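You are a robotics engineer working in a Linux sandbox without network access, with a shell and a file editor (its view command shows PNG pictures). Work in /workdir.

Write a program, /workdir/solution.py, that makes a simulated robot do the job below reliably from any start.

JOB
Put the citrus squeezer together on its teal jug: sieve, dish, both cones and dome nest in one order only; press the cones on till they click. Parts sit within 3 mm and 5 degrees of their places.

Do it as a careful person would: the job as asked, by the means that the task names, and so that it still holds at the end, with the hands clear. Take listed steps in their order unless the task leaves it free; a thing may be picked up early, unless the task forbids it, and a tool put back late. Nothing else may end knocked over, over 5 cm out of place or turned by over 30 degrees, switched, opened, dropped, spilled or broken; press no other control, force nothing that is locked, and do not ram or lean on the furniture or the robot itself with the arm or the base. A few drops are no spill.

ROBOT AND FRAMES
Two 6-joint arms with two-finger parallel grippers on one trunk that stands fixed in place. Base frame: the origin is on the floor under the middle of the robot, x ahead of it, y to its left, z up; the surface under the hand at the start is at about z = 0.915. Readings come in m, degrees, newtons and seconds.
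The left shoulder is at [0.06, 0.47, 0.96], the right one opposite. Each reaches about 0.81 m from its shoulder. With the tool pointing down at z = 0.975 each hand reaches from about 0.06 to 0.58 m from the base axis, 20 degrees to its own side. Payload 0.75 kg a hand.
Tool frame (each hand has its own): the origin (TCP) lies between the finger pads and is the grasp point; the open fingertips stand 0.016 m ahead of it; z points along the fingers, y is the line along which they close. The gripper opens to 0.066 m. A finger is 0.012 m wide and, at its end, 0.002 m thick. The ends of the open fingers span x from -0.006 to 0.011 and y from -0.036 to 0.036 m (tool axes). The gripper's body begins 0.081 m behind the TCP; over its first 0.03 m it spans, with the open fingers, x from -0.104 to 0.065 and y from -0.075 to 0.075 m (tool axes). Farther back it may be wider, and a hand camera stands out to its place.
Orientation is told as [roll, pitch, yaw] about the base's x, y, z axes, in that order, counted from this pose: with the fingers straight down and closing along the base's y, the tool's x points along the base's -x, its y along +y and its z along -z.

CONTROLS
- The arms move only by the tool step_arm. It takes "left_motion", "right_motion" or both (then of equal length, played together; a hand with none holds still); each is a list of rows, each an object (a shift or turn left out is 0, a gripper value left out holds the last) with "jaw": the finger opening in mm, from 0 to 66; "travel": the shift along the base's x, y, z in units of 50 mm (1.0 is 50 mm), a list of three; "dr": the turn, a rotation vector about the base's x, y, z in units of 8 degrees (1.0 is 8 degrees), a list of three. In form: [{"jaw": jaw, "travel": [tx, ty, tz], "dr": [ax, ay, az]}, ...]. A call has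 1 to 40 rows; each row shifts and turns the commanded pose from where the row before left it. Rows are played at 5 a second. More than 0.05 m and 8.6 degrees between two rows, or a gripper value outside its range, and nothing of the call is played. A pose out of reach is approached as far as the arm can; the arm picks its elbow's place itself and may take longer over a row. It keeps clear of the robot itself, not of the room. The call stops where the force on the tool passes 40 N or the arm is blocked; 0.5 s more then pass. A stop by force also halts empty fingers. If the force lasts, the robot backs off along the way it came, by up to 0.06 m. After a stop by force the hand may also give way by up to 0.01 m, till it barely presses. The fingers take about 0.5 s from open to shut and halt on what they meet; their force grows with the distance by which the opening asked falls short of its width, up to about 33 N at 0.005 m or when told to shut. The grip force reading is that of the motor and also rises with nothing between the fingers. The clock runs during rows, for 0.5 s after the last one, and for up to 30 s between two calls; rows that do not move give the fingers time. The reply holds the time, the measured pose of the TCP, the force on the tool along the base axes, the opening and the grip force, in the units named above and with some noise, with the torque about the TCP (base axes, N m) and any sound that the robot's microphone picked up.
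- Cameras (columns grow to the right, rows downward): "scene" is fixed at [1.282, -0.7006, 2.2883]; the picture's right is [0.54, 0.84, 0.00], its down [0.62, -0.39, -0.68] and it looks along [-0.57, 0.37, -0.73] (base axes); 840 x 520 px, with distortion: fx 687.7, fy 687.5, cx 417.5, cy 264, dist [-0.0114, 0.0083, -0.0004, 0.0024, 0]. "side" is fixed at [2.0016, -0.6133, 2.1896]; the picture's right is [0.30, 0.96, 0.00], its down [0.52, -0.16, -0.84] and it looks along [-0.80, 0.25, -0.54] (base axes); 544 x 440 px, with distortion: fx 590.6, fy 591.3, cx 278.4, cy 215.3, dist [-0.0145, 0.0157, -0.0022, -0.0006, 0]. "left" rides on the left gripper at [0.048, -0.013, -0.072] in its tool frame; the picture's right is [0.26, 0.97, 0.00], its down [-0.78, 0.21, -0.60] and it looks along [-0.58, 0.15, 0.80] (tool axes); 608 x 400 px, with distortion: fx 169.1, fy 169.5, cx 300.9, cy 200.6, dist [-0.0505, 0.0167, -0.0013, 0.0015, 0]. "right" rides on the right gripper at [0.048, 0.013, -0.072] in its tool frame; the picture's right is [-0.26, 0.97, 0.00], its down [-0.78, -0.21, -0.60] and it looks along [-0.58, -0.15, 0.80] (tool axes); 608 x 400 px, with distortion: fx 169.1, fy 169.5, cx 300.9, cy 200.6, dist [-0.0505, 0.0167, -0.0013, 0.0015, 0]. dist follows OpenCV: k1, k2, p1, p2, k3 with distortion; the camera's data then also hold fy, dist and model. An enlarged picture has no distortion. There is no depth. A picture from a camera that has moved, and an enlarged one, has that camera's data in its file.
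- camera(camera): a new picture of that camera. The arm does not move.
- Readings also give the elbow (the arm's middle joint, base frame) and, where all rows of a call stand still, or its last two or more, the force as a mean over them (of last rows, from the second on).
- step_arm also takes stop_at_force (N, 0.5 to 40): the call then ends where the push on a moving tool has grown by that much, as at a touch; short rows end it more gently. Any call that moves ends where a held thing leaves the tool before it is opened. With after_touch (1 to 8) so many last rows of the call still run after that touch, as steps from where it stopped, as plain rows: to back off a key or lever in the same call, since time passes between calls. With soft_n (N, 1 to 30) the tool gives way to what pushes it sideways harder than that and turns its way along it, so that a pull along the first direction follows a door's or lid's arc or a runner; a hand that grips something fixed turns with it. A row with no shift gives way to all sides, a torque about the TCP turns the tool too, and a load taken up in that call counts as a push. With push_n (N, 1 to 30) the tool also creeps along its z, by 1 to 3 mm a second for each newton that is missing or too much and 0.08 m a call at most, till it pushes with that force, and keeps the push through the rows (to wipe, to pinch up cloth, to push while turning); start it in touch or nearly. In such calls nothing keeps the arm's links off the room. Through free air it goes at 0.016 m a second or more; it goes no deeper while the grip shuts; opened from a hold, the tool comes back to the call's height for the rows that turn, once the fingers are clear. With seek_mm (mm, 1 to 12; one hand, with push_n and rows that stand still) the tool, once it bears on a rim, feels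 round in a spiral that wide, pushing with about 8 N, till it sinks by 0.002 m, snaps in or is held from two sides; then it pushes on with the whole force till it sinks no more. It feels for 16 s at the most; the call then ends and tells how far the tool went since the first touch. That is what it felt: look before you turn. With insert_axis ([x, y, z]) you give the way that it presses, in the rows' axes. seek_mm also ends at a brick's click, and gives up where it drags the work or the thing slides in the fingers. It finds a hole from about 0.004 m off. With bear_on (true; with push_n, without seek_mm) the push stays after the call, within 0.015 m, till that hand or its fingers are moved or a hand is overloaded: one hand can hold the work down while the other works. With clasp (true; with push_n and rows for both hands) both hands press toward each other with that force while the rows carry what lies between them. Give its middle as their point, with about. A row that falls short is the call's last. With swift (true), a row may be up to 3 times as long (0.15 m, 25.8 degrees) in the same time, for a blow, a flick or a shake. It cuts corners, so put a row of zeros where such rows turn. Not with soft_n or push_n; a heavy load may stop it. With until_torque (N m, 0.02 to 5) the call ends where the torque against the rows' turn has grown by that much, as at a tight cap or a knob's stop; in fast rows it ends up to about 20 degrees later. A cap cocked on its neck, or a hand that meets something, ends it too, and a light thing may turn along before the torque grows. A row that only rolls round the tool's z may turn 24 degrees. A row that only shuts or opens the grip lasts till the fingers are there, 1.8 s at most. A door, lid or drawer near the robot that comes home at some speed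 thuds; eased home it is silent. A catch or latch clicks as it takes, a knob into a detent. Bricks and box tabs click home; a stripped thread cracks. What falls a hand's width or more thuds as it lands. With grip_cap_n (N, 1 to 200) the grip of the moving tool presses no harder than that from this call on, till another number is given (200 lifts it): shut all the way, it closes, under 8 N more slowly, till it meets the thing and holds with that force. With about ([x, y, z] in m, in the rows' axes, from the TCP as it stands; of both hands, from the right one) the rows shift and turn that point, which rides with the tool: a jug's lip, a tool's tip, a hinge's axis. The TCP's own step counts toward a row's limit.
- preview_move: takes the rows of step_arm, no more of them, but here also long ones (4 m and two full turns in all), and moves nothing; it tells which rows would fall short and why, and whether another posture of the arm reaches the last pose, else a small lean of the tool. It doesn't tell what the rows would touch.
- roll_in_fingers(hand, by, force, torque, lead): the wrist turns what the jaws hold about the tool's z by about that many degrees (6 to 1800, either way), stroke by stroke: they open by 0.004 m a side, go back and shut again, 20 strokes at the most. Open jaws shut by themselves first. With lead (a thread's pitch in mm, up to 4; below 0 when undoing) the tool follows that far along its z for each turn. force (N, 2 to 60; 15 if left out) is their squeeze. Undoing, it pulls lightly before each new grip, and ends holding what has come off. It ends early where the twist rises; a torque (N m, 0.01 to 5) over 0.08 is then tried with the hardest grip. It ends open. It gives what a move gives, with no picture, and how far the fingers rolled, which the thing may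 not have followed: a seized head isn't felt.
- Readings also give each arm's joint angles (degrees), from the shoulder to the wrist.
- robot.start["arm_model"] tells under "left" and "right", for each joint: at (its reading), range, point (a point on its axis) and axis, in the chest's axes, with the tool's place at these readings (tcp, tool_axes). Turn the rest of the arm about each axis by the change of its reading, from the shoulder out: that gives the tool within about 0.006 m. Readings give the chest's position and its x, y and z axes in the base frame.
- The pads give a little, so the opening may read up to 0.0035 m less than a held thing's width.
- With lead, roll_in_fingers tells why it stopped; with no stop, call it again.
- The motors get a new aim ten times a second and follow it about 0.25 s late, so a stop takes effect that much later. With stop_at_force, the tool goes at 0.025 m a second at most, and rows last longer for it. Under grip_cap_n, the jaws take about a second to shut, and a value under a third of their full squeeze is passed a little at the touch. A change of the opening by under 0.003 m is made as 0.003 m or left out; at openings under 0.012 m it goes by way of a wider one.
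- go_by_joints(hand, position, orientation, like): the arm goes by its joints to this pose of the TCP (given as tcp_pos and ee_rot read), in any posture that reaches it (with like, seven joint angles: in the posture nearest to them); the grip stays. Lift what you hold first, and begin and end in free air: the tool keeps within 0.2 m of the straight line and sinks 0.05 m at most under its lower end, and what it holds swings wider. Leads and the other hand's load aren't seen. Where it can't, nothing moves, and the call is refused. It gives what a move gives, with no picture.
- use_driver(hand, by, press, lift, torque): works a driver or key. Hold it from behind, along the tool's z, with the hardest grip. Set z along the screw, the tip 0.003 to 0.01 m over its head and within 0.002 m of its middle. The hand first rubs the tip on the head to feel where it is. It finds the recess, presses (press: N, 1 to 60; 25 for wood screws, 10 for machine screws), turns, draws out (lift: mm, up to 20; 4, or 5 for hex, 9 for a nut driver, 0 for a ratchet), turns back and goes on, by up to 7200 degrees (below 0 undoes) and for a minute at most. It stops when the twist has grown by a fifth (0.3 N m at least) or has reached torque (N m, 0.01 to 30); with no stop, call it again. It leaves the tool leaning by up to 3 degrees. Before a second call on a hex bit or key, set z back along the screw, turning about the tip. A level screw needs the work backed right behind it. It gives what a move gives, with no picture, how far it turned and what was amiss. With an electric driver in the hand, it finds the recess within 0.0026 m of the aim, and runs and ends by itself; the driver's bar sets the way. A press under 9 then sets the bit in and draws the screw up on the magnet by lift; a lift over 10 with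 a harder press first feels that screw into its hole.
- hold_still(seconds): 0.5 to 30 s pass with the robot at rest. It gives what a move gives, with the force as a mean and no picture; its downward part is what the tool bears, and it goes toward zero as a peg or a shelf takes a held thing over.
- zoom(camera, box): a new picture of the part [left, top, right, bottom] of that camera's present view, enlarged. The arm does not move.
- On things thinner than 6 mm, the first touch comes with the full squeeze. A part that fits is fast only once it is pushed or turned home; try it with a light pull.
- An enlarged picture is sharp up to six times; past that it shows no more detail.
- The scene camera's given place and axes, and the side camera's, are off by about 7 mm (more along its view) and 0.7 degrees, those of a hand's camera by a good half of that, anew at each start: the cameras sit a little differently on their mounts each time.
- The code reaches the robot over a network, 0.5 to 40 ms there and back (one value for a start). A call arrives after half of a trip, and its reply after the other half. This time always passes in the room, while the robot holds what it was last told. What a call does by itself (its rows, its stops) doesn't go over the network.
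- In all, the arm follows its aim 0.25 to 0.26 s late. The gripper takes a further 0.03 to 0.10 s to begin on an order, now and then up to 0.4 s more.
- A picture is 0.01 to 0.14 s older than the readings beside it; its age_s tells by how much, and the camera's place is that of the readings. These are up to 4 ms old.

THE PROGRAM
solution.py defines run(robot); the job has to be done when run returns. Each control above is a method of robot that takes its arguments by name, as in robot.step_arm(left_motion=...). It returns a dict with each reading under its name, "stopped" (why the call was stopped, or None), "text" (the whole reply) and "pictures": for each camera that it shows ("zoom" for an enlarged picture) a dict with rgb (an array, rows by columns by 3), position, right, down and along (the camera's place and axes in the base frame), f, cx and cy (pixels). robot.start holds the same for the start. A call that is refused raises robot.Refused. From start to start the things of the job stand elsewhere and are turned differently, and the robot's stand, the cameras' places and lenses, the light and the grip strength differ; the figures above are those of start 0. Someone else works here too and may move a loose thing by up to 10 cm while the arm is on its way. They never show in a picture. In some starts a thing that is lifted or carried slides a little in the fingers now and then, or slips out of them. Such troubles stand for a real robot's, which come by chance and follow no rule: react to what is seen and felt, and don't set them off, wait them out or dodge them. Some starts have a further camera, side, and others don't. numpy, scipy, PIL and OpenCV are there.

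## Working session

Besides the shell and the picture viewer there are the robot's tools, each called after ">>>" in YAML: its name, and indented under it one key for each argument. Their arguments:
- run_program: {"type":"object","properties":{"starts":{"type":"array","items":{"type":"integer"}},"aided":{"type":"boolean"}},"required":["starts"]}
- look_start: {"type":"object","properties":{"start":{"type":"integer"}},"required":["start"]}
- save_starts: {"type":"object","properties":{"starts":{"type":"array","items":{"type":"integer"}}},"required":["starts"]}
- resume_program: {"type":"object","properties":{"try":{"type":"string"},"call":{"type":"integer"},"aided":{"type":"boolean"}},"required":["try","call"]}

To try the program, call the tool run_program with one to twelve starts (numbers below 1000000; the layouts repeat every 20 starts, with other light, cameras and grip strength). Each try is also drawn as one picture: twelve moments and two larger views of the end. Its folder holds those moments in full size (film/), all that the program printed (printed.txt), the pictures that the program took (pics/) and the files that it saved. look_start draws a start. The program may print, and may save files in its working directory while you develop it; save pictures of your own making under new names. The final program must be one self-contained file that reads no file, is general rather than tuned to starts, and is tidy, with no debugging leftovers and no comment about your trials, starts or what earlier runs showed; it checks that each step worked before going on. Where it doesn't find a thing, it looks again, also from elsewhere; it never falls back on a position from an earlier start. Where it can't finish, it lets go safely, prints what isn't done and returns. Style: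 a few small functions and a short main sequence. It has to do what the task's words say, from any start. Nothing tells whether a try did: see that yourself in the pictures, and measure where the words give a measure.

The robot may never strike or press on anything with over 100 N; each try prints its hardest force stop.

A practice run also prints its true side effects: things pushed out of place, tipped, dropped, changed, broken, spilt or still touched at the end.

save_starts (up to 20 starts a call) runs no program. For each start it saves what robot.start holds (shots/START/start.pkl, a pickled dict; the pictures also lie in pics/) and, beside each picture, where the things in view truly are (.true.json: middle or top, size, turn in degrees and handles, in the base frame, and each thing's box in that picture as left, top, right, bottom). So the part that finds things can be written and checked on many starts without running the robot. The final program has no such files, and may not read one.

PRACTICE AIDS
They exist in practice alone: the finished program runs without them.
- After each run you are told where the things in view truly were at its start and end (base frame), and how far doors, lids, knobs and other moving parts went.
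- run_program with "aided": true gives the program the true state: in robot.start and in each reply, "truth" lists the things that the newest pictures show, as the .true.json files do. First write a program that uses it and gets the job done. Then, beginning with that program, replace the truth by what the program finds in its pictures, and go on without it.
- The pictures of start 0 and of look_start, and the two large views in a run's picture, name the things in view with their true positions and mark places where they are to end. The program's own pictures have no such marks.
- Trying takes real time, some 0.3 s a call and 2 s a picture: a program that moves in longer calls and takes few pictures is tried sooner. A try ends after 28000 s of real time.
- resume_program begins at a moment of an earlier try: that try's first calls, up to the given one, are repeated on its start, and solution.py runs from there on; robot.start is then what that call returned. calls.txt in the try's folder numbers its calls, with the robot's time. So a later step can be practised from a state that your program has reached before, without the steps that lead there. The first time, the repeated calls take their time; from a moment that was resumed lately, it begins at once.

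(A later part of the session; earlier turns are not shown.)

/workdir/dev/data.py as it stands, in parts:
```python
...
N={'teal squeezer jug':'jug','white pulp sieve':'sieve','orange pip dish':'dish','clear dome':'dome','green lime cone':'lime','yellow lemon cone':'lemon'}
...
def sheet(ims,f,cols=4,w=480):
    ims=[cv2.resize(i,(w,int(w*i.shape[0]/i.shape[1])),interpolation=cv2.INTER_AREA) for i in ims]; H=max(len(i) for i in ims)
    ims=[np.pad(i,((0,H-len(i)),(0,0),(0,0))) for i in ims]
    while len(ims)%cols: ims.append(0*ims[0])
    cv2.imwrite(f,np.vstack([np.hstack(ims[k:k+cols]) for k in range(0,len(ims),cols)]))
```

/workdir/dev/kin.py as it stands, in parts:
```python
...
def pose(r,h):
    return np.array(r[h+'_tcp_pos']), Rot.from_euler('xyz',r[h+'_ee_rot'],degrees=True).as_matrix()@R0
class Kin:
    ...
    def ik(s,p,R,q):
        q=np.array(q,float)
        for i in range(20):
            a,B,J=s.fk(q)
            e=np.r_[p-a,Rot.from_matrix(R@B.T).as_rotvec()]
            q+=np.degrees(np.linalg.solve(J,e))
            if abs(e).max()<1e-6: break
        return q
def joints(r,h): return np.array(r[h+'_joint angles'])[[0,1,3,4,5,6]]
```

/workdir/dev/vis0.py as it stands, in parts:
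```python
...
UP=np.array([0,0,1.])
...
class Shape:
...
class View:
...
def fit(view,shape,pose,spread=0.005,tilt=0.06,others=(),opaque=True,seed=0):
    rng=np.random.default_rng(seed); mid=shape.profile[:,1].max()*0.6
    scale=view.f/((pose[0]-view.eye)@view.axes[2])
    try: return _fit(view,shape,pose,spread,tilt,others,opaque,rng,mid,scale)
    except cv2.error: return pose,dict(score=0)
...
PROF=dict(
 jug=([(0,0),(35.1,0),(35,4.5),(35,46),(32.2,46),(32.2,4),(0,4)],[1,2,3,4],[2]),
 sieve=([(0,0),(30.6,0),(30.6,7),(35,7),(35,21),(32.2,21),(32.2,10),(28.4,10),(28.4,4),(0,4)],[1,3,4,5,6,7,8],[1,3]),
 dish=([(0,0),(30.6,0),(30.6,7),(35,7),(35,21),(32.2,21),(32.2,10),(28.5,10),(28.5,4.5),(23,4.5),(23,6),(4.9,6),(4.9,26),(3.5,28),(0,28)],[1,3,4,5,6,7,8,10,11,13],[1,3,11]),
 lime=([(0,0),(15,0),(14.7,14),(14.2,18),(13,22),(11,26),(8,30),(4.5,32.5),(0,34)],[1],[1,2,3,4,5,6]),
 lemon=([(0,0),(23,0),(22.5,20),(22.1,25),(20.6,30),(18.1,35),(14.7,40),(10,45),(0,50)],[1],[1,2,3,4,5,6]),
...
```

```bash
cd /workdir; cat dev/vis0.py; cat dev/data.py; cat dev/tips2.py
```

```text
import numpy as np, cv2
from scipy.ndimage import gaussian_filter1d, map_coordinates
from scipy.spatial.transform import Rotation as Rot
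UP=np.array([0,0,1.])
def unit(v): return v/np.linalg.norm(v,axis=-1,keepdims=True)
def frame(n):
    a=unit(np.cross([0,1,0] if abs(n[1])<0.9 else [1,0,0],n)); return np.array([a,np.cross(n,a),n])

class Shape:
    def __init__(s,profile,rings,walls):
        s.profile=np.array(profile,float)/1000; s.rings=rings; s.walls=walls
        s.solid=np.zeros((160,400),np.uint8)
        cv2.fillPoly(s.solid,[np.round(np.array(profile)[:,::-1]*4*16+[8,0]).astype(np.int32)*1+[16*4,0]],1,shift=4)
        s.solid=cv2.erode(s.solid,np.ones((3,3)))
    def hides(s,pose,P,eye):
        c,n=pose
        Q=P[:,None]+unit(eye-P)[:,None]*np.arange(0.001,0.09,0.001)[:,None]-c
        h=Q@n; r=np.sqrt(np.maximum((Q*Q).sum(-1)-h*h,0))
        return s.solid[np.minimum(r*4000+.5,159).astype(int),np.clip(h*4000+5,0,399).astype(int)].any(1)
    def edges(s,pose,eye):
        c,n=pose; F=frame(n); e=F@(eye-c); P=[];M=[];K=[]
        for k in s.rings:
            r,h=s.profile[k]; a=np.linspace(0,2*np.pi,int(24+r*1500),endpoint=False)
            p=np.c_[r*np.cos(a),r*np.sin(a),0*a+h]
            P.append(p); M.append(np.cross(np.c_[-np.sin(a),np.cos(a),0*a],p-e)); K.append(0*a+k)
        for k in s.walls:
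            A,B=s.profile[k],s.profile[k+1]; nr,nh=unit((B-A)[::-1]*[1,-1])
            m=max(2,int(np.linalg.norm(B-A)/0.0015)); t=(np.arange(m)+.5)/m
            r,h=(A+t[:,None]*(B-A)).T
            cs=(nr*r+nh*(h-e[2]))/(nr*np.hypot(*e[:2]))
            for sg in (1,-1):
                a=(np.arctan2(e[1],e[0])+sg*np.arccos(np.clip(cs,-1,1))); ok=abs(cs)<1
                P.append(np.c_[r*np.cos(a),r*np.sin(a),h][ok]); M.append(np.c_[nr*np.cos(a),nr*np.sin(a),0*a+nh][ok]); K.append((k+t)[ok])
        return np.vstack(P)@F+c,np.vstack(M)@F,np.concatenate(K)

class View:
    def __init__(s,pic):
        s.eye=np.array(pic['position'],float); s.axes=np.array([pic['right'],pic['down'],pic['along']])
        s.f=pic['f']; s.c=np.array([pic['cx'],pic['cy']]); s.rgb=pic['rgb']
        L=np.log(cv2.GaussianBlur(s.rgb.astype(np.float32),(0,0),0.9)+20)
        m=L.mean(2,keepdims=True); s.img=np.dstack([m,1.2*(L-m)]).astype(np.float32)
    def project(s,P):
        d=(P-s.eye)@s.axes.T; return d[...,:2]/d[...,2:]*s.f+s.c
    def sample(s,img,uv):
        uv=uv.astype(np.float32); return cv2.remap(img,uv[...,0],uv[...,1],cv2.INTER_LINEAR,borderMode=cv2.BORDER_REPLICATE)

def measure(view,shape,pose,reach,others=(),opaque=True):
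    P,M,K=shape.edges(pose,view.eye)
    ok=np.ones(len(P),bool)
    if opaque: ok&=~shape.hides(pose,P,view.eye)
    for sh,ps in others: ok&=~sh.hides(ps,P,view.eye)
    uv=view.project(P); H,W=view.rgb.shape[:2]
    ok&=(uv>3).all(1)&(uv<[W-4,H-4]).all(1)
    P,M,K,uv=P[ok],M[ok],K[ok],uv[ok]
    N=unit(M@view.axes[:2].T)
    d=(P-view.eye)@view.axes.T
    G=np.c_[N,-(N*d[:,:2]).sum(1)/d[:,2]]@view.axes*(view.f/d[:,2:])
    s=np.arange(-reach,reach+1); T=N[:,::-1]*[1,-1]
    line=np.array([view.sample(view.img,uv[:,None]+s[:,None]*N[:,None]+t*T[:,None]) for t in(-4,-2,0,2,4)])
    g=np.linalg.norm(np.gradient(line.mean(0),axis=1),axis=2)
    cl=gaussian_filter1d((np.diff(line,axis=0)**2).sum(3).mean(0)/4,1.5,axis=1)
    return P,G,K,uv,N,(g,0.005**2+3*cl)

def peaks(gg):
    g,g0=gg; g0=np.sqrt(g0[:,1:-1])
    a,b,c=g[:,:-2],g[:,1:-1],g[:,2:]
    pk=(b>a)&(b>=c)
    w=np.where(pk,b*b/(b*b+g0*g0),0)
    x=np.arange(1,g.shape[1]-1)-(g.shape[1]-1)/2+np.where(pk,0.5*(a-c)/np.minimum(a-2*b+c,-1e-9),0)
    return x,w

def jac(P,G,pose,mid):
    c,n=pose; F=frame(n); o=c+n*mid
    return np.c_[G,np.cross(P-o,G)@F[:2].T]
def moved(pose,x,mid):
    c,n=pose; o=c+n*mid+x[:3]; n=Rot.from_rotvec(x[3:]@frame(n)[:2]).apply(n); return o-n*mid,n

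def fit(view,shape,pose,spread=0.005,tilt=0.06,others=(),opaque=True,seed=0):
    rng=np.random.default_rng(seed); mid=shape.profile[:,1].max()*0.6
    scale=view.f/((pose[0]-view.eye)@view.axes[2])
    try: return _fit(view,shape,pose,spread,tilt,others,opaque,rng,mid,scale)
    except cv2.error: return pose,dict(score=0)
def _fit(view,shape,pose,spread,tilt,others,opaque,rng,mid,scale):
    for sp,tl in((spread,tilt),(spread/2,tilt/2)):
        reach=int(scale*(sp*2.5+tl*0.05))+6
        P,G,K,uv,N,g=measure(view,shape,pose,reach,others,opaque)
        J=jac(P,G,pose,mid); x,w=peaks(g)
        mean=np.zeros(5); C=np.diag(np.array([sp]*3+[tl]*2)**2); rows=np.arange(len(J))
        for blur in np.geomspace(max(scale*sp/4,1.5),1.2,7):
            tab=cv2.dilate(w.astype(np.float32),np.ones((1,int(blur)*2+1)))
            tab=gaussian_filter1d(tab,blur*.6,axis=1)
            X=rng.multivariate_normal(mean,C,1500)
            idx=np.clip(X@J.T+reach-.5,0,w.shape[1]-1).astype(int)
            sc=tab[rows,idx].mean(1)
            E=X[np.argsort(sc)[-40:]]; mean=E.mean(0); C=np.cov(E.T)*1.5+C*0.03
        pose=moved(pose,mean,mid)
    for sig in(2.5,2,1.5,1.2,1.0):
        P,G,K,uv,N,g=measure(view,shape,pose,8,others,opaque)
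        J=jac(P,G,pose,mid); x,w=peaks(g)
        w=w*np.exp(-.5*(x/sig)**2); k=w.argmax(1); rows=np.arange(len(k)); x,w=x[rows,k],w[rows,k]
        A=J.T@(J*w[:,None])+np.diag([1/spread**2]*3+[1/tilt**2]*2)
        pose=moved(pose,np.linalg.solve(A,J.T@(w*x)),mid)
    return pose,dict(score=w.mean(),P=P,G=G,K=K,uv=uv,N=N,x=x,w=w,J=J,cov=np.linalg.inv(A))

def draw(view,info,img=None):
    img=view.rgb[...,::-1].copy() if img is None else img
    for (u,v),w in zip(info['uv'],info['w']):
        cv2.circle(img,(int(u*16),int(v*16)),20,(0,255,0) if w>.5 else (0,255,255) if w>.2 else (0,0,255),-1,cv2.LINE_AA,4)
    return img
def ogive(R,h0,H,n=6,p=0.6):
    t=np.linspace(0,1,n+1)[1:]
    return [(R*max(1-x*x,0)**p,h0+(H-h0)*x) for x in t]
PROF=dict(
 jug=([(0,0),(35.1,0),(35,4.5),(35,46),(32.2,46),(32.2,4),(0,4)],[1,2,3,4],[2]),
 sieve=([(0,0),(30.6,0),(30.6,7),(35,7),(35,21),(32.2,21),(32.2,10),(28.4,10),(28.4,4),(0,4)],[1,3,4,5,6,7,8],[1,3]),
 dish=([(0,0),(30.6,0),(30.6,7),(35,7),(35,21),(32.2,21),(32.2,10),(28.5,10),(28.5,4.5),(23,4.5),(23,6),(4.9,6),(4.9,26),(3.5,28),(0,28)],[1,3,4,5,6,7,8,10,11,13],[1,3,11]),
 lime=([(0,0),(15,0),(14.7,14),(14.2,18),(13,22),(11,26),(8,30),(4.5,32.5),(0,34)],[1],[1,2,3,4,5,6]),
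 lemon=([(0,0),(23,0),(22.5,20),(22.1,25),(20.6,30),(18.1,35),(14.7,40),(10,45),(0,50)],[1],[1,2,3,4,5,6]),
 dome=([(0,0),(30.6,0),(30.6,7),(35,7),(35,10),(32,10),(32,35),(21.5,48.5),(8.7,48.5),(8.7,61.5),(7.5,63),(0,63)],[1,3,4,5,6,7,8,9],[5,6,8]),
)
import pickle, glob, numpy as np, json, cv2
N={'teal squeezer jug':'jug','white pulp sieve':'sieve','orange pip dish':'dish','clear dome':'dome','green lime cone':'lime','yellow lemon cone':'lemon'}
HT=dict(jug=.046,sieve=.021,dish=.028,dome=.063,lime=.034,lemon=.05)
def handviews(pat='runs/004_start*'):
    out=[]
    for d in sorted(glob.glob(pat)):
        log=pickle.load(open(d+'/log.pkl','rb'))
        for i,(n,k,r) in enumerate(log):
            if n=='note' and k['kind']=='part':
                z=log[i+1][2]; st=log[i-1][2]
                tr={N[t['name']]:np.array(t['centre']) for t in z['truth'] if t['name'] in N}
                c=tr.get(k['name'])
                if c is None or np.linalg.norm(c-k['centre'])>0.02: continue
                out.append(dict(run=d,name=k['name'],hand=k['hand'],pic=z['pictures']['zoom'],reply=st,foot=np.array([c[0],c[1],0.915])))
    return out
def loadpic(f):
    p=json.load(open(f[:-4]+'.json')); p['rgb']=cv2.imread(f)[...,::-1].copy(); return p
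def sceneviews():
    out=[]
    for s in (8,12):
        tr={N[t['name']]:np.array(t['centre']) for t in json.load(open(f'shots/{s}/pics/000_scene.true.json'))['things'] if t['name'] in N}
        for i,n in enumerate(['jug','sieve','dish','dome','lime','lemon']):
            c=tr[n]; out.append(dict(run=str(s),name=n,pic=loadpic(f'runs/002_start{s}/pics/00{i+1}_zoom.png'),foot=np.array([c[0],c[1],0.915])))
    return out
def sheet(ims,f,cols=4,w=480):
    ims=[cv2.resize(i,(w,int(w*i.shape[0]/i.shape[1])),interpolation=cv2.INTER_AREA) for i in ims]; H=max(len(i) for i in ims)
    ims=[np.pad(i,((0,H-len(i)),(0,0),(0,0))) for i in ims]
    while len(ims)%cols: ims.append(0*ims[0])
    cv2.imwrite(f,np.vstack([np.hstack(ims[k:k+cols]) for k in range(0,len(ims),cols)]))
import sys; sys.path.insert(0,'dev')
from vis0 import *; from data import *; from kin import pose
from scipy.optimize import least_squares
np.set_printoptions(precision=2,suppress=True,linewidth=200)
items=[]
for d in sorted(glob.glob('runs/004_start*')):
    log=pickle.load(open(d+'/log.pkl','rb'))
    for i,(n,k,r) in enumerate(log):
        if n=='note' and k['kind']=='tips' and (k['jaw']>20 or 1):
            items.append(dict(run=d,hand=k['hand'],pic=log[i+1][2]['pictures']['zoom'],reply=log[i-1][2]))
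items=[i for i in items if (i['run'][-2:],i['hand']) not in (('10','left'),('t8','left'),('t5','left'))]
cams=sorted({(i['run'],i['hand']) for i in items})
for it in items:
    h=it['hand']; p,R=pose(it['reply'],h); V=View(it['pic']); V.eye=R.T@(V.eye-p); V.axes=V.axes@R; it['V']=V
    it['w']=it['reply'][h+'_gripper_width']; it['cam']=cams.index((it['run'],h))
    g=cv2.GaussianBlur(V.rgb.max(2).astype(np.float32),(0,0),.8); g4=cv2.resize(g,None,fx=4,fy=4,interpolation=cv2.INTER_LINEAR)
    thr=np.percentile(g,10)*.6+np.percentile(g,70)*.4
    cs=cv2.findContours((g4<thr).astype(np.uint8),cv2.RETR_EXTERNAL,cv2.CHAIN_APPROX_NONE)[0]
    cs=sorted(cs,key=cv2.contourArea)[-2:]; cs.sort(key=lambda c:c[:,0,0].mean()); it['c']=[]
    for c in cs:
        c=(c[::6,0]+.5)/4-.5; c=c[(c[:,0]>2)&(c[:,0]<605)&(c[:,1]<394)]
        sg=1 if len(it['c'])==0 else -1
        tip=c[np.argmax(c[:,0]*sg-c[:,1])]; it['c'].append(c[np.linalg.norm(c-tip,axis=1)<150])
def lines(g,w,sg):
    wd,t,ax,ay,cx,y0,cy=g; x1=.008; x0=x1-wd
    P=np.array([[x1+ax*.03,t+ay*.03,-.014],[x1,t,.016],[x1,0,.016],[x0,0,.016],[x0-cx*.03,cy*.03,-.014]])
    P[:,1]=sg*(P[:,1]+w/2+y0); return P
def res(x):
    out=[]
    for it in items:
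        off=x[7+3*it['cam']:][:3]
        for sg,c in zip((-1,1),it['c']):
            U=it['V'].project(lines(x[:7],it['w'],sg)-off); D=[]
            for a,b in zip(U[:-1],U[1:]):
                t=np.clip((c-a)@(b-a)/((b-a)@(b-a)),0,1); e=c-a-t[:,None]*(b-a)
                D.append(np.linalg.norm(e,axis=1)*np.sign(e@np.array([b[1]-a[1],a[0]-b[0]])))
            D=np.array(D); out.append(D[abs(D).argmin(0),np.arange(len(c))])
    return np.concatenate(out)
x=np.r_[.012,.002,.2,.6,.2,0,0.05,np.zeros(3*len(cams))]
for fs in(20,3,.7):
    r=least_squares(res,x,loss='soft_l1',f_scale=fs,x_scale='jac',max_nfev=40); x=r.x
print(x[:7]*1000,np.median(abs(r.fun))); print(x[7:].reshape(-1,3)*1000,x[7:].reshape(-1,3).mean(0)*1000); print(cams)
ims=[]
for it in items[:3]+items[4:7]+items[-4:-1]:
    im=it['V'].rgb[...,::-1].copy()
    for sg in(1,-1): cv2.polylines(im,[(it['V'].project(lines(x[:7],it['w'],sg)-x[7+3*it['cam']:][:3])*16).astype(np.int32)],False,(0,0,255),1,cv2.LINE_AA,4)
    ims.append(im)
sheet(ims,'dev/a.png',3,608)
```

```bash
cd /workdir; cat > dev/an2.py <<'E'
import sys; sys.path.insert(0,'dev')
from vis0 import *; from data import *; from kin import *
np.set_printoptions(precision=2,suppress=True,linewidth=220)
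for d in ('runs/005_start2','runs/005_start11'):
    log=pickle.load(open(d+'/log.pkl','rb')); h='right'; K=Kin(log[0][2],h)
    z=[r for n,k,r in log if n=='zoom'][0]['pictures']['zoom']; print(z['rgb'].shape,z['f'],z['cx'],z['cy']); cv2.imwrite('dev/a.png',z['rgb'][...,::-1])
    sh=Shape(*PROF['jug']); ps=None
    for i,(n,k,r) in enumerate(log):
        if n=='note':
            st=log[i-1][2]; zz=log[i+1][2]; V=View(zz['pictures']['zoom']); p,R=pose(zz,h)
            qr=K.ik(p,R,joints(zz,h))
            if ps is None:
                c=k['jug'].copy(); c[2]=.915; ps=(c,UP)
                best=max((fit(V,sh,ps,0.012,0.06,seed=s) for s in range(5)),key=lambda a:a[1]['score']); ps=best[0]
            ps,info=fit(V,sh,ps,0.003,0.03)
            print(qr-k['q'],joints(zz,h)-qr,'|',(ps[0]+ps[1]*.046-c)*1000,np.degrees(ps[1][:2]),round(info['score'],2),np.array(zz[h+'_contact_force']))
E
python dev/an2.py
```

```text
(397, 608, 3) 161.7 303.4 197.9Traceback (most recent call last):
  File "/workdir/dev/an2.py", line 10, in <module>
    st=log[i-1][2]; zz=log[i+1][2]; V=View(zz['pictures']['zoom']); p,R=pose(zz,h)
                                                                        ~~~~^^^^^^
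  File "/workdir/dev/kin.py", line 5, in pose
    return np.array(r[h+'_tcp_pos']), Rot.from_euler('xyz',r[h+'_ee_rot'],degrees=True).as_matrix()@R0
                    ~^^^^^^^^^^^^^^
KeyError: 'right_tcp_pos'
```

```bash
cd /workdir; sed -i 's/p,R=pose(zz,h)/p,R=pose(st,h)/; s/joints(zz,h)/joints(st,h)/g; s/np.array(zz\[h/np.array(st[h/' dev/an2.py; python dev/an2.py; python - <<'E'
import pickle
log=pickle.load(open('/workdir/runs/005_start2/log.pkl','rb'))
z=[r for n,k,r in log if n=='zoom'][0]; print(z.keys()); print(z['text']); print({k:v for k,v in z['pictures']['zoom'].items() if k!='rgb'})
E
```

```text
(397, 608, 3) 161.7 303.4 197.9
[-0.28 -0.36  0.81  1.06  0.36 -1.12] [ 0.01 -0.03  0.16  0.03  0.02 -0.01] | [  6.9  -11.71  34.1 ] [1.38 3.96] 0.89 [-10.5 -11.1  -3.9]
[-0.37 -0.42  0.78  0.79  0.53 -0.78] [-0.05 -0.07 -0.   -0.    0.04  0.04] | [  6.81 -11.75  34.12] [1.38 3.97] 0.91 [-9.2 -9.4 -3.2]
[-0.51 -0.39  0.73  1.23 -0.06 -1.03] [ 0.04 -0.1   0.24 -0.04 -0.17  0.09] | [  7.18 -11.68  34.14] [1.48 4.11] 0.89 [ -9.7 -10.8  -5.3]
[-0.5  -0.41  0.87  1.01  0.21 -0.96] [-0.02 -0.08  0.21 -0.02 -0.14  0.03] | [  7.17 -11.1   34.77] [1.44 3.97] 0.91 [-6.8 -8.  -1.1]
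[-0.41 -0.66  1.32  0.79 -0.21 -0.96] [ 0.04 -0.03  0.06 -0.1   0.09  0.03] | [  6.97 -11.46  34.23] [1.56 4.22] 0.91 [-9.3 -9.9 -4.3]
[-0.53 -0.62  1.19  1.04  0.05 -1.17] [ 0.01 -0.07  0.18 -0.05 -0.07  0.03] | [  7.15 -11.25  34.64] [1.5  4.07] 0.93 [ -9.9 -11.   -3.3]
[-0.38 -0.29  0.82  1.34 -0.21 -0.87] [ 0.01 -0.1   0.15 -0.05 -0.11  0.03] | [  7.14 -11.24  34.68] [1.46 4.08] 0.92 [-6.3 -7.5 -2.7]
[-0.22 -0.04  0.68  1.18 -0.51 -0.5 ] [ 0.   -0.05  0.09  0.01 -0.11 -0.03] | [  7.21 -11.57  34.55] [1.5  4.08] 0.93 [4.5 5.4 3.7]
[-0.26  0.33  0.35  1.49 -0.29 -1.02] [-0.02 -0.12  0.13  0.   -0.03 -0.01] | [  7.25 -11.45  34.47] [1.54 4.22] 0.91 [2.4 3.9 1.7]
[-0.28  0.61  0.34  1.55 -0.46 -1.09] [ 0.05 -0.1   0.13  0.04 -0.07  0.05] | [  6.99 -11.71  34.31] [1.55 4.25] 0.9 [6.  7.3 2.3]
[-0.19  0.87  0.29  1.48 -0.25 -0.91] [ 0.02 -0.06  0.08  0.01 -0.07 -0.02] | [  7.13 -11.36  34.15] [1.38 3.98] 0.91 [7.6 9.  3.7]
[-0.2   1.14  0.45  1.46 -0.48 -0.85] [-0.03 -0.03  0.02  0.03 -0.04  0.02] | [  7.01 -11.15  34.15] [1.4  3.95] 0.89 [ 9.8 10.1  1.8]
[-0.19  1.47  0.08  1.42 -0.03 -0.77] [ 0.02 -0.06  0.2  -0.03 -0.09 -0.06] | [  6.9  -11.24  34.1 ] [1.44 4.07] 0.88 [ 9.8 10.9  2.1]
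[-0.15  1.71  0.45  1.36 -0.35 -0.66] [ 0.03 -0.1   0.13  0.03 -0.08 -0.07] | [  7.1  -11.1   33.78] [1.44 3.91] 0.88 [12.2 12.6  2.9]
[-0.17  1.76  0.39  1.27 -0.35 -0.68] [-0.01 -0.05  0.18  0.02 -0.17  0.05] | [  6.83 -11.16  33.48] [1.52 3.93] 0.87 [ 9.1 10.2  0.4]
[-0.2   1.69  0.57  1.2  -0.77 -0.55] [-0.02  0.02  0.   -0.01  0.05  0.02] | [  6.85 -11.32  33.33] [1.53 3.86] 0.87 [12.4 12.9  2.1]
[-0.3   1.74  0.33  1.45 -0.31 -1.18] [ 0.03 -0.03  0.14  0.04 -0.02  0.04] | [  6.64 -11.29  33.23] [1.53 3.9 ] 0.85 [11.5 13.2  2.9]
[-0.3   1.61  0.54  1.41 -0.61 -1.13] [-0.02 -0.1   0.13 -0.02 -0.01  0.09] | [  6.72 -11.48  33.16] [1.64 3.74] 0.84 [12.1 13.1  2.7]
[-0.2   1.7   0.27  1.24 -0.16 -0.87] [ 0.03 -0.09  0.1  -0.05 -0.06  0.03] | [  6.41 -11.54  32.99] [1.76 3.75] 0.84 [11.8 11.9  2.1]
[-0.24  1.63  0.49  1.22 -0.55 -0.86] [ 0.02 -0.02  0.08 -0.02  0.03  0.02] | [  6.38 -11.64  32.92] [1.75 3.83] 0.85 [12.2 12.4  2.5]
[-0.4   1.39  0.6   1.15  0.11 -1.11] [ 0.03 -0.08  0.18 -0.06 -0.13  0.07] | [  6.39 -11.46  33.12] [1.78 3.77] 0.84 [ 0.1 -0.3 -5. ]
[-0.5   1.04  0.92  0.89  0.34 -1.29] [-0.02 -0.03  0.15 -0.   -0.06  0.05] | [  6.36 -11.61  33.15] [1.74 3.84] 0.84 [-0.9 -1.3 -4.4]
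[-0.56  0.77  0.76  1.12  0.52 -1.27] [-0.01 -0.06  0.22  0.07 -0.15 -0.07] | [  6.51 -11.59  33.17] [1.75 3.76] 0.85 [-3. -4. -4.]
[-0.46  0.46  1.01  0.9   0.18 -1.28] [ 0.04 -0.15  0.16 -0.01 -0.1   0.04] | [  6.63 -11.71  32.79] [1.47 3.85] 0.85 [-0.9 -2.1 -2.7]
[-0.61  0.12  1.27  1.2   0.2  -1.48] [ 0.04 -0.01  0.1  -0.01 -0.12  0.05] | [  6.62 -11.51  33.1 ] [1.52 3.68] 0.86 [-7.  -7.1 -4.3]
[-0.37 -0.17  1.16  0.75  0.12 -0.65] [-0.05 -0.02  0.12  0.04  0.06 -0.08] | [  6.69 -11.91  33.59] [1.52 3.88] 0.88 [-7.5 -7.7 -3.9]
[-0.52 -0.46  1.22  0.81  0.14 -0.94] [ 0.05 -0.03  0.05 -0.02  0.04  0.  ] | [  6.56 -11.76  33.48] [1.48 4.  ] 0.89 [ -8.1 -10.   -4.3]
[-0.56 -0.76  1.35  1.03 -0.18 -1.04] [ 0.04 -0.03  0.13  0.06 -0.05  0.01] | [  6.49 -12.02  33.56] [1.42 3.98] 0.9 [-6.4 -6.4 -1.7]
[-0.56 -0.72  1.34  0.83 -0.01 -1.17] [-0.01 -0.07  0.13 -0.03 -0.01  0.04] | [  6.71 -11.89  33.68] [1.49 3.93] 0.9 [-10.5 -11.2  -3.3]
[-0.63 -0.76  1.29  1.06  0.18 -1.32] [ 0.01 -0.03  0.09  0.03 -0.   -0.12] | [  6.96 -11.44  34.  ] [1.42 4.08] 0.9 [-10.4 -11.1  -4.6]
[-0.56 -0.6   0.99  0.91  0.41 -1.41] [-0.02  0.01 -0.02 -0.02 -0.03 -0.03] | [  6.96 -11.47  34.35] [1.46 4.12] 0.91 [-10.  -11.5  -4.3]
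[-0.56 -0.46  0.84  0.98  0.49 -0.9 ] [ 0.03 -0.03  0.04 -0.09 -0.01  0.06] | [  6.98 -11.41  34.41] [1.5 4.2] 0.9 [ -9.8 -10.8  -4.6]
[-0.47 -0.49  0.85  1.04 -0.13 -0.79] [-0.    0.    0.03  0.05  0.   -0.04] | [  7.02 -11.37  34.69] [1.56 4.03] 0.93 [-1.7 -2.1  1.3]
[-0.47 -0.54  1.04  0.83  0.11 -0.93] [ 0.05 -0.05  0.13  0.06 -0.04 -0.01] | [  7.15 -11.41  34.67] [1.46 4.1 ] 0.93 [ -9.1 -11.4  -5. ]
[-0.32 -0.19  0.66  1.13 -0.16 -0.62] [ 0.05 -0.1   0.21  0.06 -0.07 -0.02] | [  7.16 -11.46  34.68] [1.49 4.08] 0.92 [1.7 1.2 2.1]
[-0.23  0.08  0.41  1.48 -0.44 -1.08] [ 0.01 -0.07  0.17 -0.09 -0.09  0.05] | [  7.21 -11.4   34.62] [1.53 4.11] 0.93 [2.8 3.5 2.2]
[-0.27  0.46  0.02  1.44  0.09 -0.91] [-0.   -0.15  0.25  0.06 -0.21 -0.13] | [  7.15 -11.24  34.23] [1.51 4.1 ] 0.9 [0.6 1.4 0.4]
[-0.22  0.67  0.05  1.51 -0.03 -0.83] [-0.01 -0.06  0.13 -0.02 -0.09 -0.01] | [  7.16 -11.5   34.33] [1.51 4.19] 0.91 [7.3 7.  3.4]
[-0.3   0.92  0.57  1.32 -0.28 -0.93] [ 0.03 -0.01  0.11  0.08 -0.04 -0.01] | [  6.87 -11.41  34.03] [1.4  4.06] 0.91 [ 3.4  4.5 -0.2]
[-0.21  1.24  0.24  1.12 -0.27 -0.86] [-0.02 -0.03  0.13 -0.03 -0.05  0.03] | [  7.   -11.33  34.1 ] [1.44 3.97] 0.9 [ 8.7 10.4  2.5]
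(397, 608, 3) 161.7 303.4 197.9
[-0.39 -0.78  1.01  1.31 -0.22 -1.09] [ 0.02  0.04  0.01 -0.1  -0.01  0.02] | [-6.25 -8.24 45.63] [0.87 1.59] 0.91 [-2.3 -0.6  2.1]
[-0.44 -0.77  1.29  1.01 -0.02 -1.22] [ 0.02  0.03 -0.07 -0.01 -0.    0.05] | [-6.38 -8.21 45.46] [0.83 1.77] 0.92 [-6.6 -4.9 -2.5]
[-0.47 -0.76  1.52  0.77 -0.08 -0.76] [-0.    0.12 -0.1   0.04  0.06 -0.11] | [-6.13 -8.33 45.56] [0.81 1.57] 0.92 [-9.5 -6.5 -3.6]
[-0.47 -0.59  1.12  1.04  0.13 -1.01] [ 0.04  0.05 -0.1  -0.03  0.15  0.04] | [-5.93 -8.33 45.96] [0.9  1.54] 0.92 [-6.3 -6.  -2.8]
[-0.54 -0.73  1.3   1.18  0.16 -1.17] [ 0.06 -0.01 -0.08  0.03  0.01  0.  ] | [-6.   -8.36 45.82] [0.98 1.46] 0.92 [-9.8 -7.1 -3.2]
[-0.5  -0.49  0.96  0.88  0.46 -1.31] [-0.03  0.05 -0.04  0.03  0.01 -0.06] | [-5.95 -8.38 46.02] [0.89 1.35] 0.92 [-9.9 -8.1 -3.6]
[-0.31 -0.2   0.67  1.28 -0.04 -1.04] [-0.06  0.07 -0.05  0.03  0.02 -0.02] | [-5.94 -8.5  45.72] [0.83 1.35] 0.93 [1.1 1.2 2.6]
[-0.25  0.13  0.55  1.4  -0.34 -0.88] [-0.07  0.03 -0.03  0.01  0.01 -0.08] | [-5.83 -8.84 45.81] [0.89 1.41] 0.93 [5.5 4.4 4.1]
[-0.29  0.47  0.61  1.46 -0.42 -0.94] [ 0.02 -0.01  0.11 -0.06 -0.11  0.07] | [-6.15 -8.73 45.69] [0.92 1.63] 0.92 [4.7 3.6 0.8]
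[-0.22  0.7   0.46  0.95 -0.17 -0.72] [-0.01  0.06 -0.04 -0.04  0.04  0.06] | [-6.06 -8.32 45.94] [0.89 1.6 ] 0.92 [6.3 4.6 1. ]
[-0.17  1.01  0.37  1.01 -0.38 -0.46] [-0.    0.05 -0.05  0.1  -0.04 -0.11] | [-6.27 -8.57 45.8 ] [0.82 1.58] 0.92 [9.7 7.2 1.9]
[-0.37  1.28  0.34  1.37 -0.41 -1.02] [-0.06  0.08 -0.02  0.03 -0.02 -0.05] | [-6.21 -8.32 45.83] [0.87 1.61] 0.91 [ 6.5  4.9 -0.8]
[-0.32  1.57  0.15  1.02 -0.01 -1.04] [-0.06 -0.01  0.07  0.08 -0.12 -0.12] | [-6.13 -8.23 45.98] [0.81 1.49] 0.91 [9.3 6.6 1. ]
[-0.28  1.53  0.17  1.32 -0.19 -0.92] [-0.05  0.03  0.05  0.09 -0.14 -0.04] | [-6.08 -8.03 45.68] [0.79 1.45] 0.9 [11.9  7.9  1.2]
[-0.24  1.73 -0.11  1.16  0.18 -0.83] [-0.03 -0.06  0.03 -0.05 -0.01  0.06] | [-6.66 -8.07 46.18] [1.39 1.27] 0.86 [ 9.2  7.7 -0.7]
[-0.27  1.53  0.13  0.88 -0.09 -0.63] [-0.06  0.03 -0.01  0.03 -0.04 -0.04] | [-6.56 -8.28 45.74] [0.76 1.62] 0.89 [11.6  7.9  1.9]
[-0.14  1.53  0.19  1.   -0.36 -0.34] [-0.04  0.03  0.03  0.01  0.03 -0.02] | [-6.66 -7.89 45.78] [0.69 1.42] 0.87 [11.1  8.3  2. ]
[-0.15  1.53  0.22  1.07 -0.12 -0.79] [ 0.02  0.03 -0.    0.03 -0.    0.03] | [-6.59 -7.95 45.79] [0.67 1.52] 0.84 [9.  6.8 0.9]
[-0.29  1.2   0.54  1.34 -0.42 -0.83] [ 0.01  0.06 -0.02 -0.04 -0.01 -0.04] | [-6.64 -7.73 45.58] [1.01 1.42] 0.83 [11.4  7.1  2.7]
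[-0.15  1.31  0.25  1.   -0.09 -0.57] [ 0.02  0.05 -0.03  0.01 -0.04  0.01] | [-6.99 -7.85 45.3 ] [0.68 1.33] 0.83 [10.7  6.7  1.7]
[-0.3   0.95  0.62  0.95  0.22 -0.83] [ 0.03  0.01  0.    0.05  0.05 -0.04] | [-6.71 -7.79 45.42] [0.97 1.44] 0.85 [ 5.6  3.5 -0.3]
[-0.47  0.63  0.86  1.    0.01 -1.22] [ 0.05  0.03  0.06  0.   -0.04  0.06] | [-6.65 -7.77 45.69] [0.95 1.42] 0.84 [5.4 3.7 0.1]
[-0.5   0.29  1.22  0.76 -0.07 -0.81] [ 0.03  0.08 -0.   -0.05  0.04  0.04] | [-6.82 -7.98 45.84] [0.99 1.57] 0.85 [-3.2 -2.5 -3.5]
[-0.48  0.01  1.14  0.64  0.11 -0.86] [-0.05  0.05 -0.02 -0.03 -0.03 -0.01] | [-6.54 -7.84 45.46] [0.69 1.31] 0.86 [-5.2 -4.6 -3.7]
[-0.48 -0.33  0.85  0.84  0.26 -1.02] [ 0.    0.09 -0.13 -0.03  0.01  0.05] | [-6.78 -8.17 45.53] [0.78 1.51] 0.89 [-8.5 -6.7 -4.1]
[-0.59 -0.56  1.06  1.16  0.01 -1.27] [-0.04  0.02 -0.04 -0.05  0.06  0.11] | [-6.64 -8.19 45.66] [1.11 1.46] 0.87 [-7.6 -5.3 -1.8]
[-0.67 -0.65  1.09  1.25  0.26 -1.47] [-0.    0.01 -0.07  0.06  0.01  0.  ] | [-6.49 -8.23 45.39] [0.82 1.65] 0.9 [-9.7 -7.5 -3.8]
[-0.44 -0.59  0.97  0.8   0.42 -0.74] [ 0.01  0.05 -0.05 -0.09  0.06  0.07] | [-6.54 -8.23 45.43] [0.77 1.57] 0.92 [-9.2 -7.4 -4.1]
[-0.51 -0.66  1.06  1.01 -0.   -1.01] [ 0.03  0.02  0.05 -0.   -0.12  0.04] | [-6.61 -8.17 45.66] [0.82 1.62] 0.92 [-8.  -5.5 -2.1]
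[-0.53 -0.61  1.08  1.19 -0.07 -1.05] [ 0.01 -0.03  0.04  0.02 -0.05 -0.01] | [-6.12 -8.5  45.48] [0.8  1.61] 0.92 [-9.5 -5.8 -2.7]
[-0.37 -0.77  1.32  0.82 -0.27 -1.05] [-0.01  0.03  0.   -0.11 -0.06  0.09] | [-6.16 -8.58 45.78] [0.91 1.46] 0.93 [-3.4 -3.   1.5]
[-0.5  -0.65  1.19  0.94  0.03 -1.33] [-0.03  0.01 -0.07 -0.03  0.04  0.06] | [-6.19 -8.44 45.86] [1.08 1.52] 0.92 [-10.4  -7.9  -5.2]
[-0.45 -0.66  1.14  0.63  0.35 -0.76] [-0.02  0.02 -0.02  0.08 -0.08 -0.1 ] | [-6.02 -8.43 45.75] [1.   1.62] 0.93 [-10.   -7.4  -2.7]
[-0.55 -0.75  1.34  0.9  -0.28 -1.06] [ 0.03  0.01 -0.12  0.01  0.05 -0.  ] | [-5.83 -8.33 45.54] [0.73 1.38] 0.94 [-7.5 -5.  -2. ]
[-0.37 -0.41  0.9   0.75 -0.07 -0.7 ] [-0.01  0.07  0.02  0.06 -0.06 -0.07] | [-6.12 -8.25 45.71] [0.82 1.39] 0.92 [-8.5 -6.1 -4.7]
[-0.26 -0.1   0.62  1.15 -0.36 -1.09] [-0.07  0.06  0.    0.05 -0.07 -0.07] | [-5.82 -8.48 45.77] [0.8  1.36] 0.92 [5.  3.5 2.8]
[-0.25  0.21  0.34  1.3  -0.37 -0.98] [-0.03  0.05 -0.02  0.01  0.04  0.01] | [-6.19 -8.48 46.02] [0.97 1.51] 0.92 [4.1 3.6 2.3]
[-0.32  0.49  0.13  1.43 -0.24 -0.83] [-0.01  0.07 -0.02  0.08  0.01 -0.13] | [-6.38 -8.35 45.7 ] [0.95 1.55] 0.92 [5.7 5.3 2.6]
[-0.21  0.79  0.53  0.84 -0.42 -0.65] [-0.07 -0.03 -0.01  0.07 -0.11 -0.01] | [-6.26 -8.29 45.59] [0.72 1.61] 0.91 [8.9 5.9 2. ]
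[-0.14  1.03  0.54  1.06 -0.66 -0.55] [ 0.01  0.03 -0.12 -0.05  0.04  0.08] | [-6.31 -8.24 45.77] [0.84 1.59] 0.92 [10.2  7.6  2.8]
dict_keys(['stopped', 'text', '0.96 times; it has an f, cx and cy of its own', 'truth', 'pictures'])
0.96 times; it has an f, cx and cy of its own
{'position': array([ 0.3877, -0.1044,  1.0887]), 'right': array([-0.5593,  0.8173,  0.1383]), 'down': array([0.4137, 0.1306, 0.901 ]), 'along': array([ 0.7183,  0.5612, -0.4112]), 'f': 161.7, 'cx': 303.4, 'cy': 197.9, 'age_s': 0.019}
```

```bash
cd /workdir; python - <<'E'
import sys; sys.path.insert(0,'dev')
from data import *
ims=[]
for d in sorted(glob.glob('runs/004_start*')):
    log=pickle.load(open(d+'/log.pkl','rb'))
    for i,(n,k,r) in enumerate(log):
        if n=='note' and k['kind']=='survey':
            for j in (1,2):
                if log[i+j][0] in('camera','zoom'):
                    for c,p in log[i+j][2]['pictures'].items(): ims.append(p['rgb'][...,::-1])
print(len(ims)); sheet(ims[:8],'dev/a.png',2,608)
import numpy as np
np.set_printoptions(precision=2,suppress=True,linewidth=200)
for s in range(20):
    tr={N[t['name']]:np.array(t['centre']) for t in json.load(open(f'shots/{s}/pics/000_scene.true.json'))['things'] if t['name'] in N}
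    print(s,'  '.join('%s %.2f,%.2f (%.2f %.2f)'%(n,*tr[n][:2],np.hypot(tr[n][0]-.06,tr[n][1]-.47),np.hypot(tr[n][0]-.06,tr[n][1]+.47)) for n in['jug','sieve','dish','lime','lemon','dome'] if n in tr))
E
```

```text
8
0 jug 0.47,0.24 (0.47 0.82)  sieve 0.45,-0.16 (0.74 0.50)  dish 0.51,-0.04 (0.68 0.62)  lime 0.50,0.08 (0.59 0.71)  lemon 0.38,0.24 (0.39 0.78)  dome 0.39,0.08 (0.52 0.64)
1 jug 0.49,-0.04 (0.66 0.61)  sieve 0.41,-0.32 (0.86 0.38)  dish 0.35,0.04 (0.52 0.59)  lime 0.41,-0.15 (0.71 0.48)  lemon 0.41,0.21 (0.43 0.77)  dome 0.50,-0.15 (0.76 0.55)
2 jug 0.45,-0.05 (0.66 0.57)  sieve 0.49,-0.25 (0.83 0.48)  dish 0.51,0.12 (0.56 0.74)  lime 0.34,-0.09 (0.63 0.47)  lemon 0.38,0.11 (0.48 0.66)  dome 0.39,-0.19 (0.74 0.43)
3 jug 0.39,-0.21 (0.76 0.42)  sieve 0.36,-0.40 (0.92 0.31)  dish 0.53,0.02 (0.65 0.68)  lime 0.42,-0.02 (0.61 0.58)  lemon 0.51,-0.17 (0.78 0.54)  dome 0.38,-0.10 (0.65 0.49)
4 jug 0.45,-0.21 (0.79 0.47)  sieve 0.52,-0.05 (0.69 0.62)  dish 0.41,0.19 (0.44 0.75)  lime 0.41,-0.10 (0.67 0.50)  lemon 0.41,-0.03 (0.61 0.56)  dome 0.51,0.24 (0.51 0.84)
5 jug 0.33,-0.16 (0.69 0.41)  sieve 0.46,-0.11 (0.70 0.54)  dish 0.49,0.10 (0.56 0.71)  lime 0.46,0.21 (0.47 0.79)  lemon 0.38,0.08 (0.51 0.64)  dome 0.34,-0.02 (0.57 0.53)
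6 jug 0.40,-0.18 (0.73 0.45)  sieve 0.52,-0.07 (0.70 0.61)  dish 0.49,0.17 (0.52 0.77)  lime 0.50,0.02 (0.63 0.66)  lemon 0.50,0.28 (0.47 0.87)  dome 0.38,0.06 (0.52 0.62)
7 jug 0.36,0.19 (0.41 0.72)  sieve 0.37,-0.08 (0.63 0.50)  dish 0.57,0.22 (0.57 0.86)  lime 0.49,0.11 (0.56 0.72)  lemon 0.48,-0.06 (0.68 0.59)  dome 0.40,0.05 (0.54 0.62)
8 jug 0.49,-0.07 (0.69 0.59)  sieve 0.45,-0.25 (0.82 0.45)  dish 0.46,0.08 (0.55 0.68)  lime 0.31,-0.17 (0.69 0.39)  lemon 0.36,0.12 (0.46 0.66)  dome 0.34,-0.05 (0.59 0.51)
9 jug 0.47,0.10 (0.55 0.71)  sieve 0.55,-0.02 (0.69 0.67)  dish 0.48,0.28 (0.46 0.86)  lime 0.41,-0.14 (0.71 0.48)  lemon 0.38,0.21 (0.41 0.75)  dome 0.35,0.07 (0.49 0.61)
10 jug 0.37,-0.15 (0.70 0.44)  sieve 0.49,-0.23 (0.82 0.49)  dish 0.47,0.10 (0.55 0.70)  lime 0.46,-0.11 (0.71 0.54)  lemon 0.52,-0.02 (0.67 0.64)  dome 0.33,0.00 (0.54 0.54)
11 jug 0.48,-0.18 (0.78 0.51)  sieve 0.46,-0.32 (0.89 0.43)  dish 0.50,0.11 (0.56 0.73)  lime 0.47,-0.05 (0.67 0.58)  lemon 0.35,-0.28 (0.80 0.35)  dome 0.36,-0.16 (0.70 0.43)
12 jug 0.33,0.10 (0.46 0.63)  sieve 0.49,-0.15 (0.76 0.54)  dish 0.44,-0.00 (0.61 0.60)  lime 0.41,-0.15 (0.71 0.48)  lemon 0.42,0.31 (0.40 0.86)  dome 0.49,0.21 (0.51 0.81)
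13 jug 0.43,-0.05 (0.64 0.56)  sieve 0.51,-0.18 (0.79 0.53)  dish 0.45,0.15 (0.50 0.74)  lime 0.40,-0.20 (0.75 0.44)  lemon 0.53,0.05 (0.63 0.70)  dome 0.31,0.10 (0.45 0.62)
14 jug 0.38,0.25 (0.39 0.78)  sieve 0.47,-0.00 (0.63 0.62)  dish 0.51,0.26 (0.50 0.86)  lime 0.39,-0.06 (0.62 0.53)  lemon 0.40,-0.12 (0.68 0.48)  dome 0.34,0.12 (0.44 0.66)
15 jug 0.43,-0.19 (0.75 0.46)  sieve 0.31,-0.17 (0.69 0.39)  dish 0.42,0.18 (0.46 0.75)  lime 0.30,0.18 (0.38 0.69)  lemon 0.39,0.31 (0.37 0.85)  dome 0.43,0.00 (0.59 0.60)
16 jug 0.49,-0.03 (0.66 0.61)  sieve 0.49,-0.15 (0.75 0.54)  dish 0.41,0.22 (0.43 0.77)  lime 0.36,-0.18 (0.72 0.42)  lemon 0.38,0.10 (0.49 0.65)  dome 0.33,-0.08 (0.62 0.47)
17 jug 0.43,0.09 (0.53 0.67)  sieve 0.48,-0.08 (0.69 0.58)  dish 0.33,0.04 (0.51 0.57)  lime 0.44,-0.15 (0.73 0.50)  lemon 0.35,0.22 (0.39 0.75)  dome 0.39,-0.27 (0.81 0.39)
18 jug 0.43,-0.07 (0.66 0.54)  sieve 0.38,-0.21 (0.75 0.41)  dish 0.47,0.13 (0.53 0.73)  lime 0.49,-0.25 (0.83 0.48)  lemon 0.49,0.02 (0.63 0.65)  dome 0.32,0.13 (0.42 0.66)
19 jug 0.41,-0.03 (0.61 0.56)  sieve 0.43,-0.17 (0.74 0.48)  dish 0.51,0.05 (0.61 0.69)  lime 0.50,-0.29 (0.87 0.47)  lemon 0.42,0.14 (0.49 0.71)  dome 0.30,-0.03 (0.55 0.50)
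```

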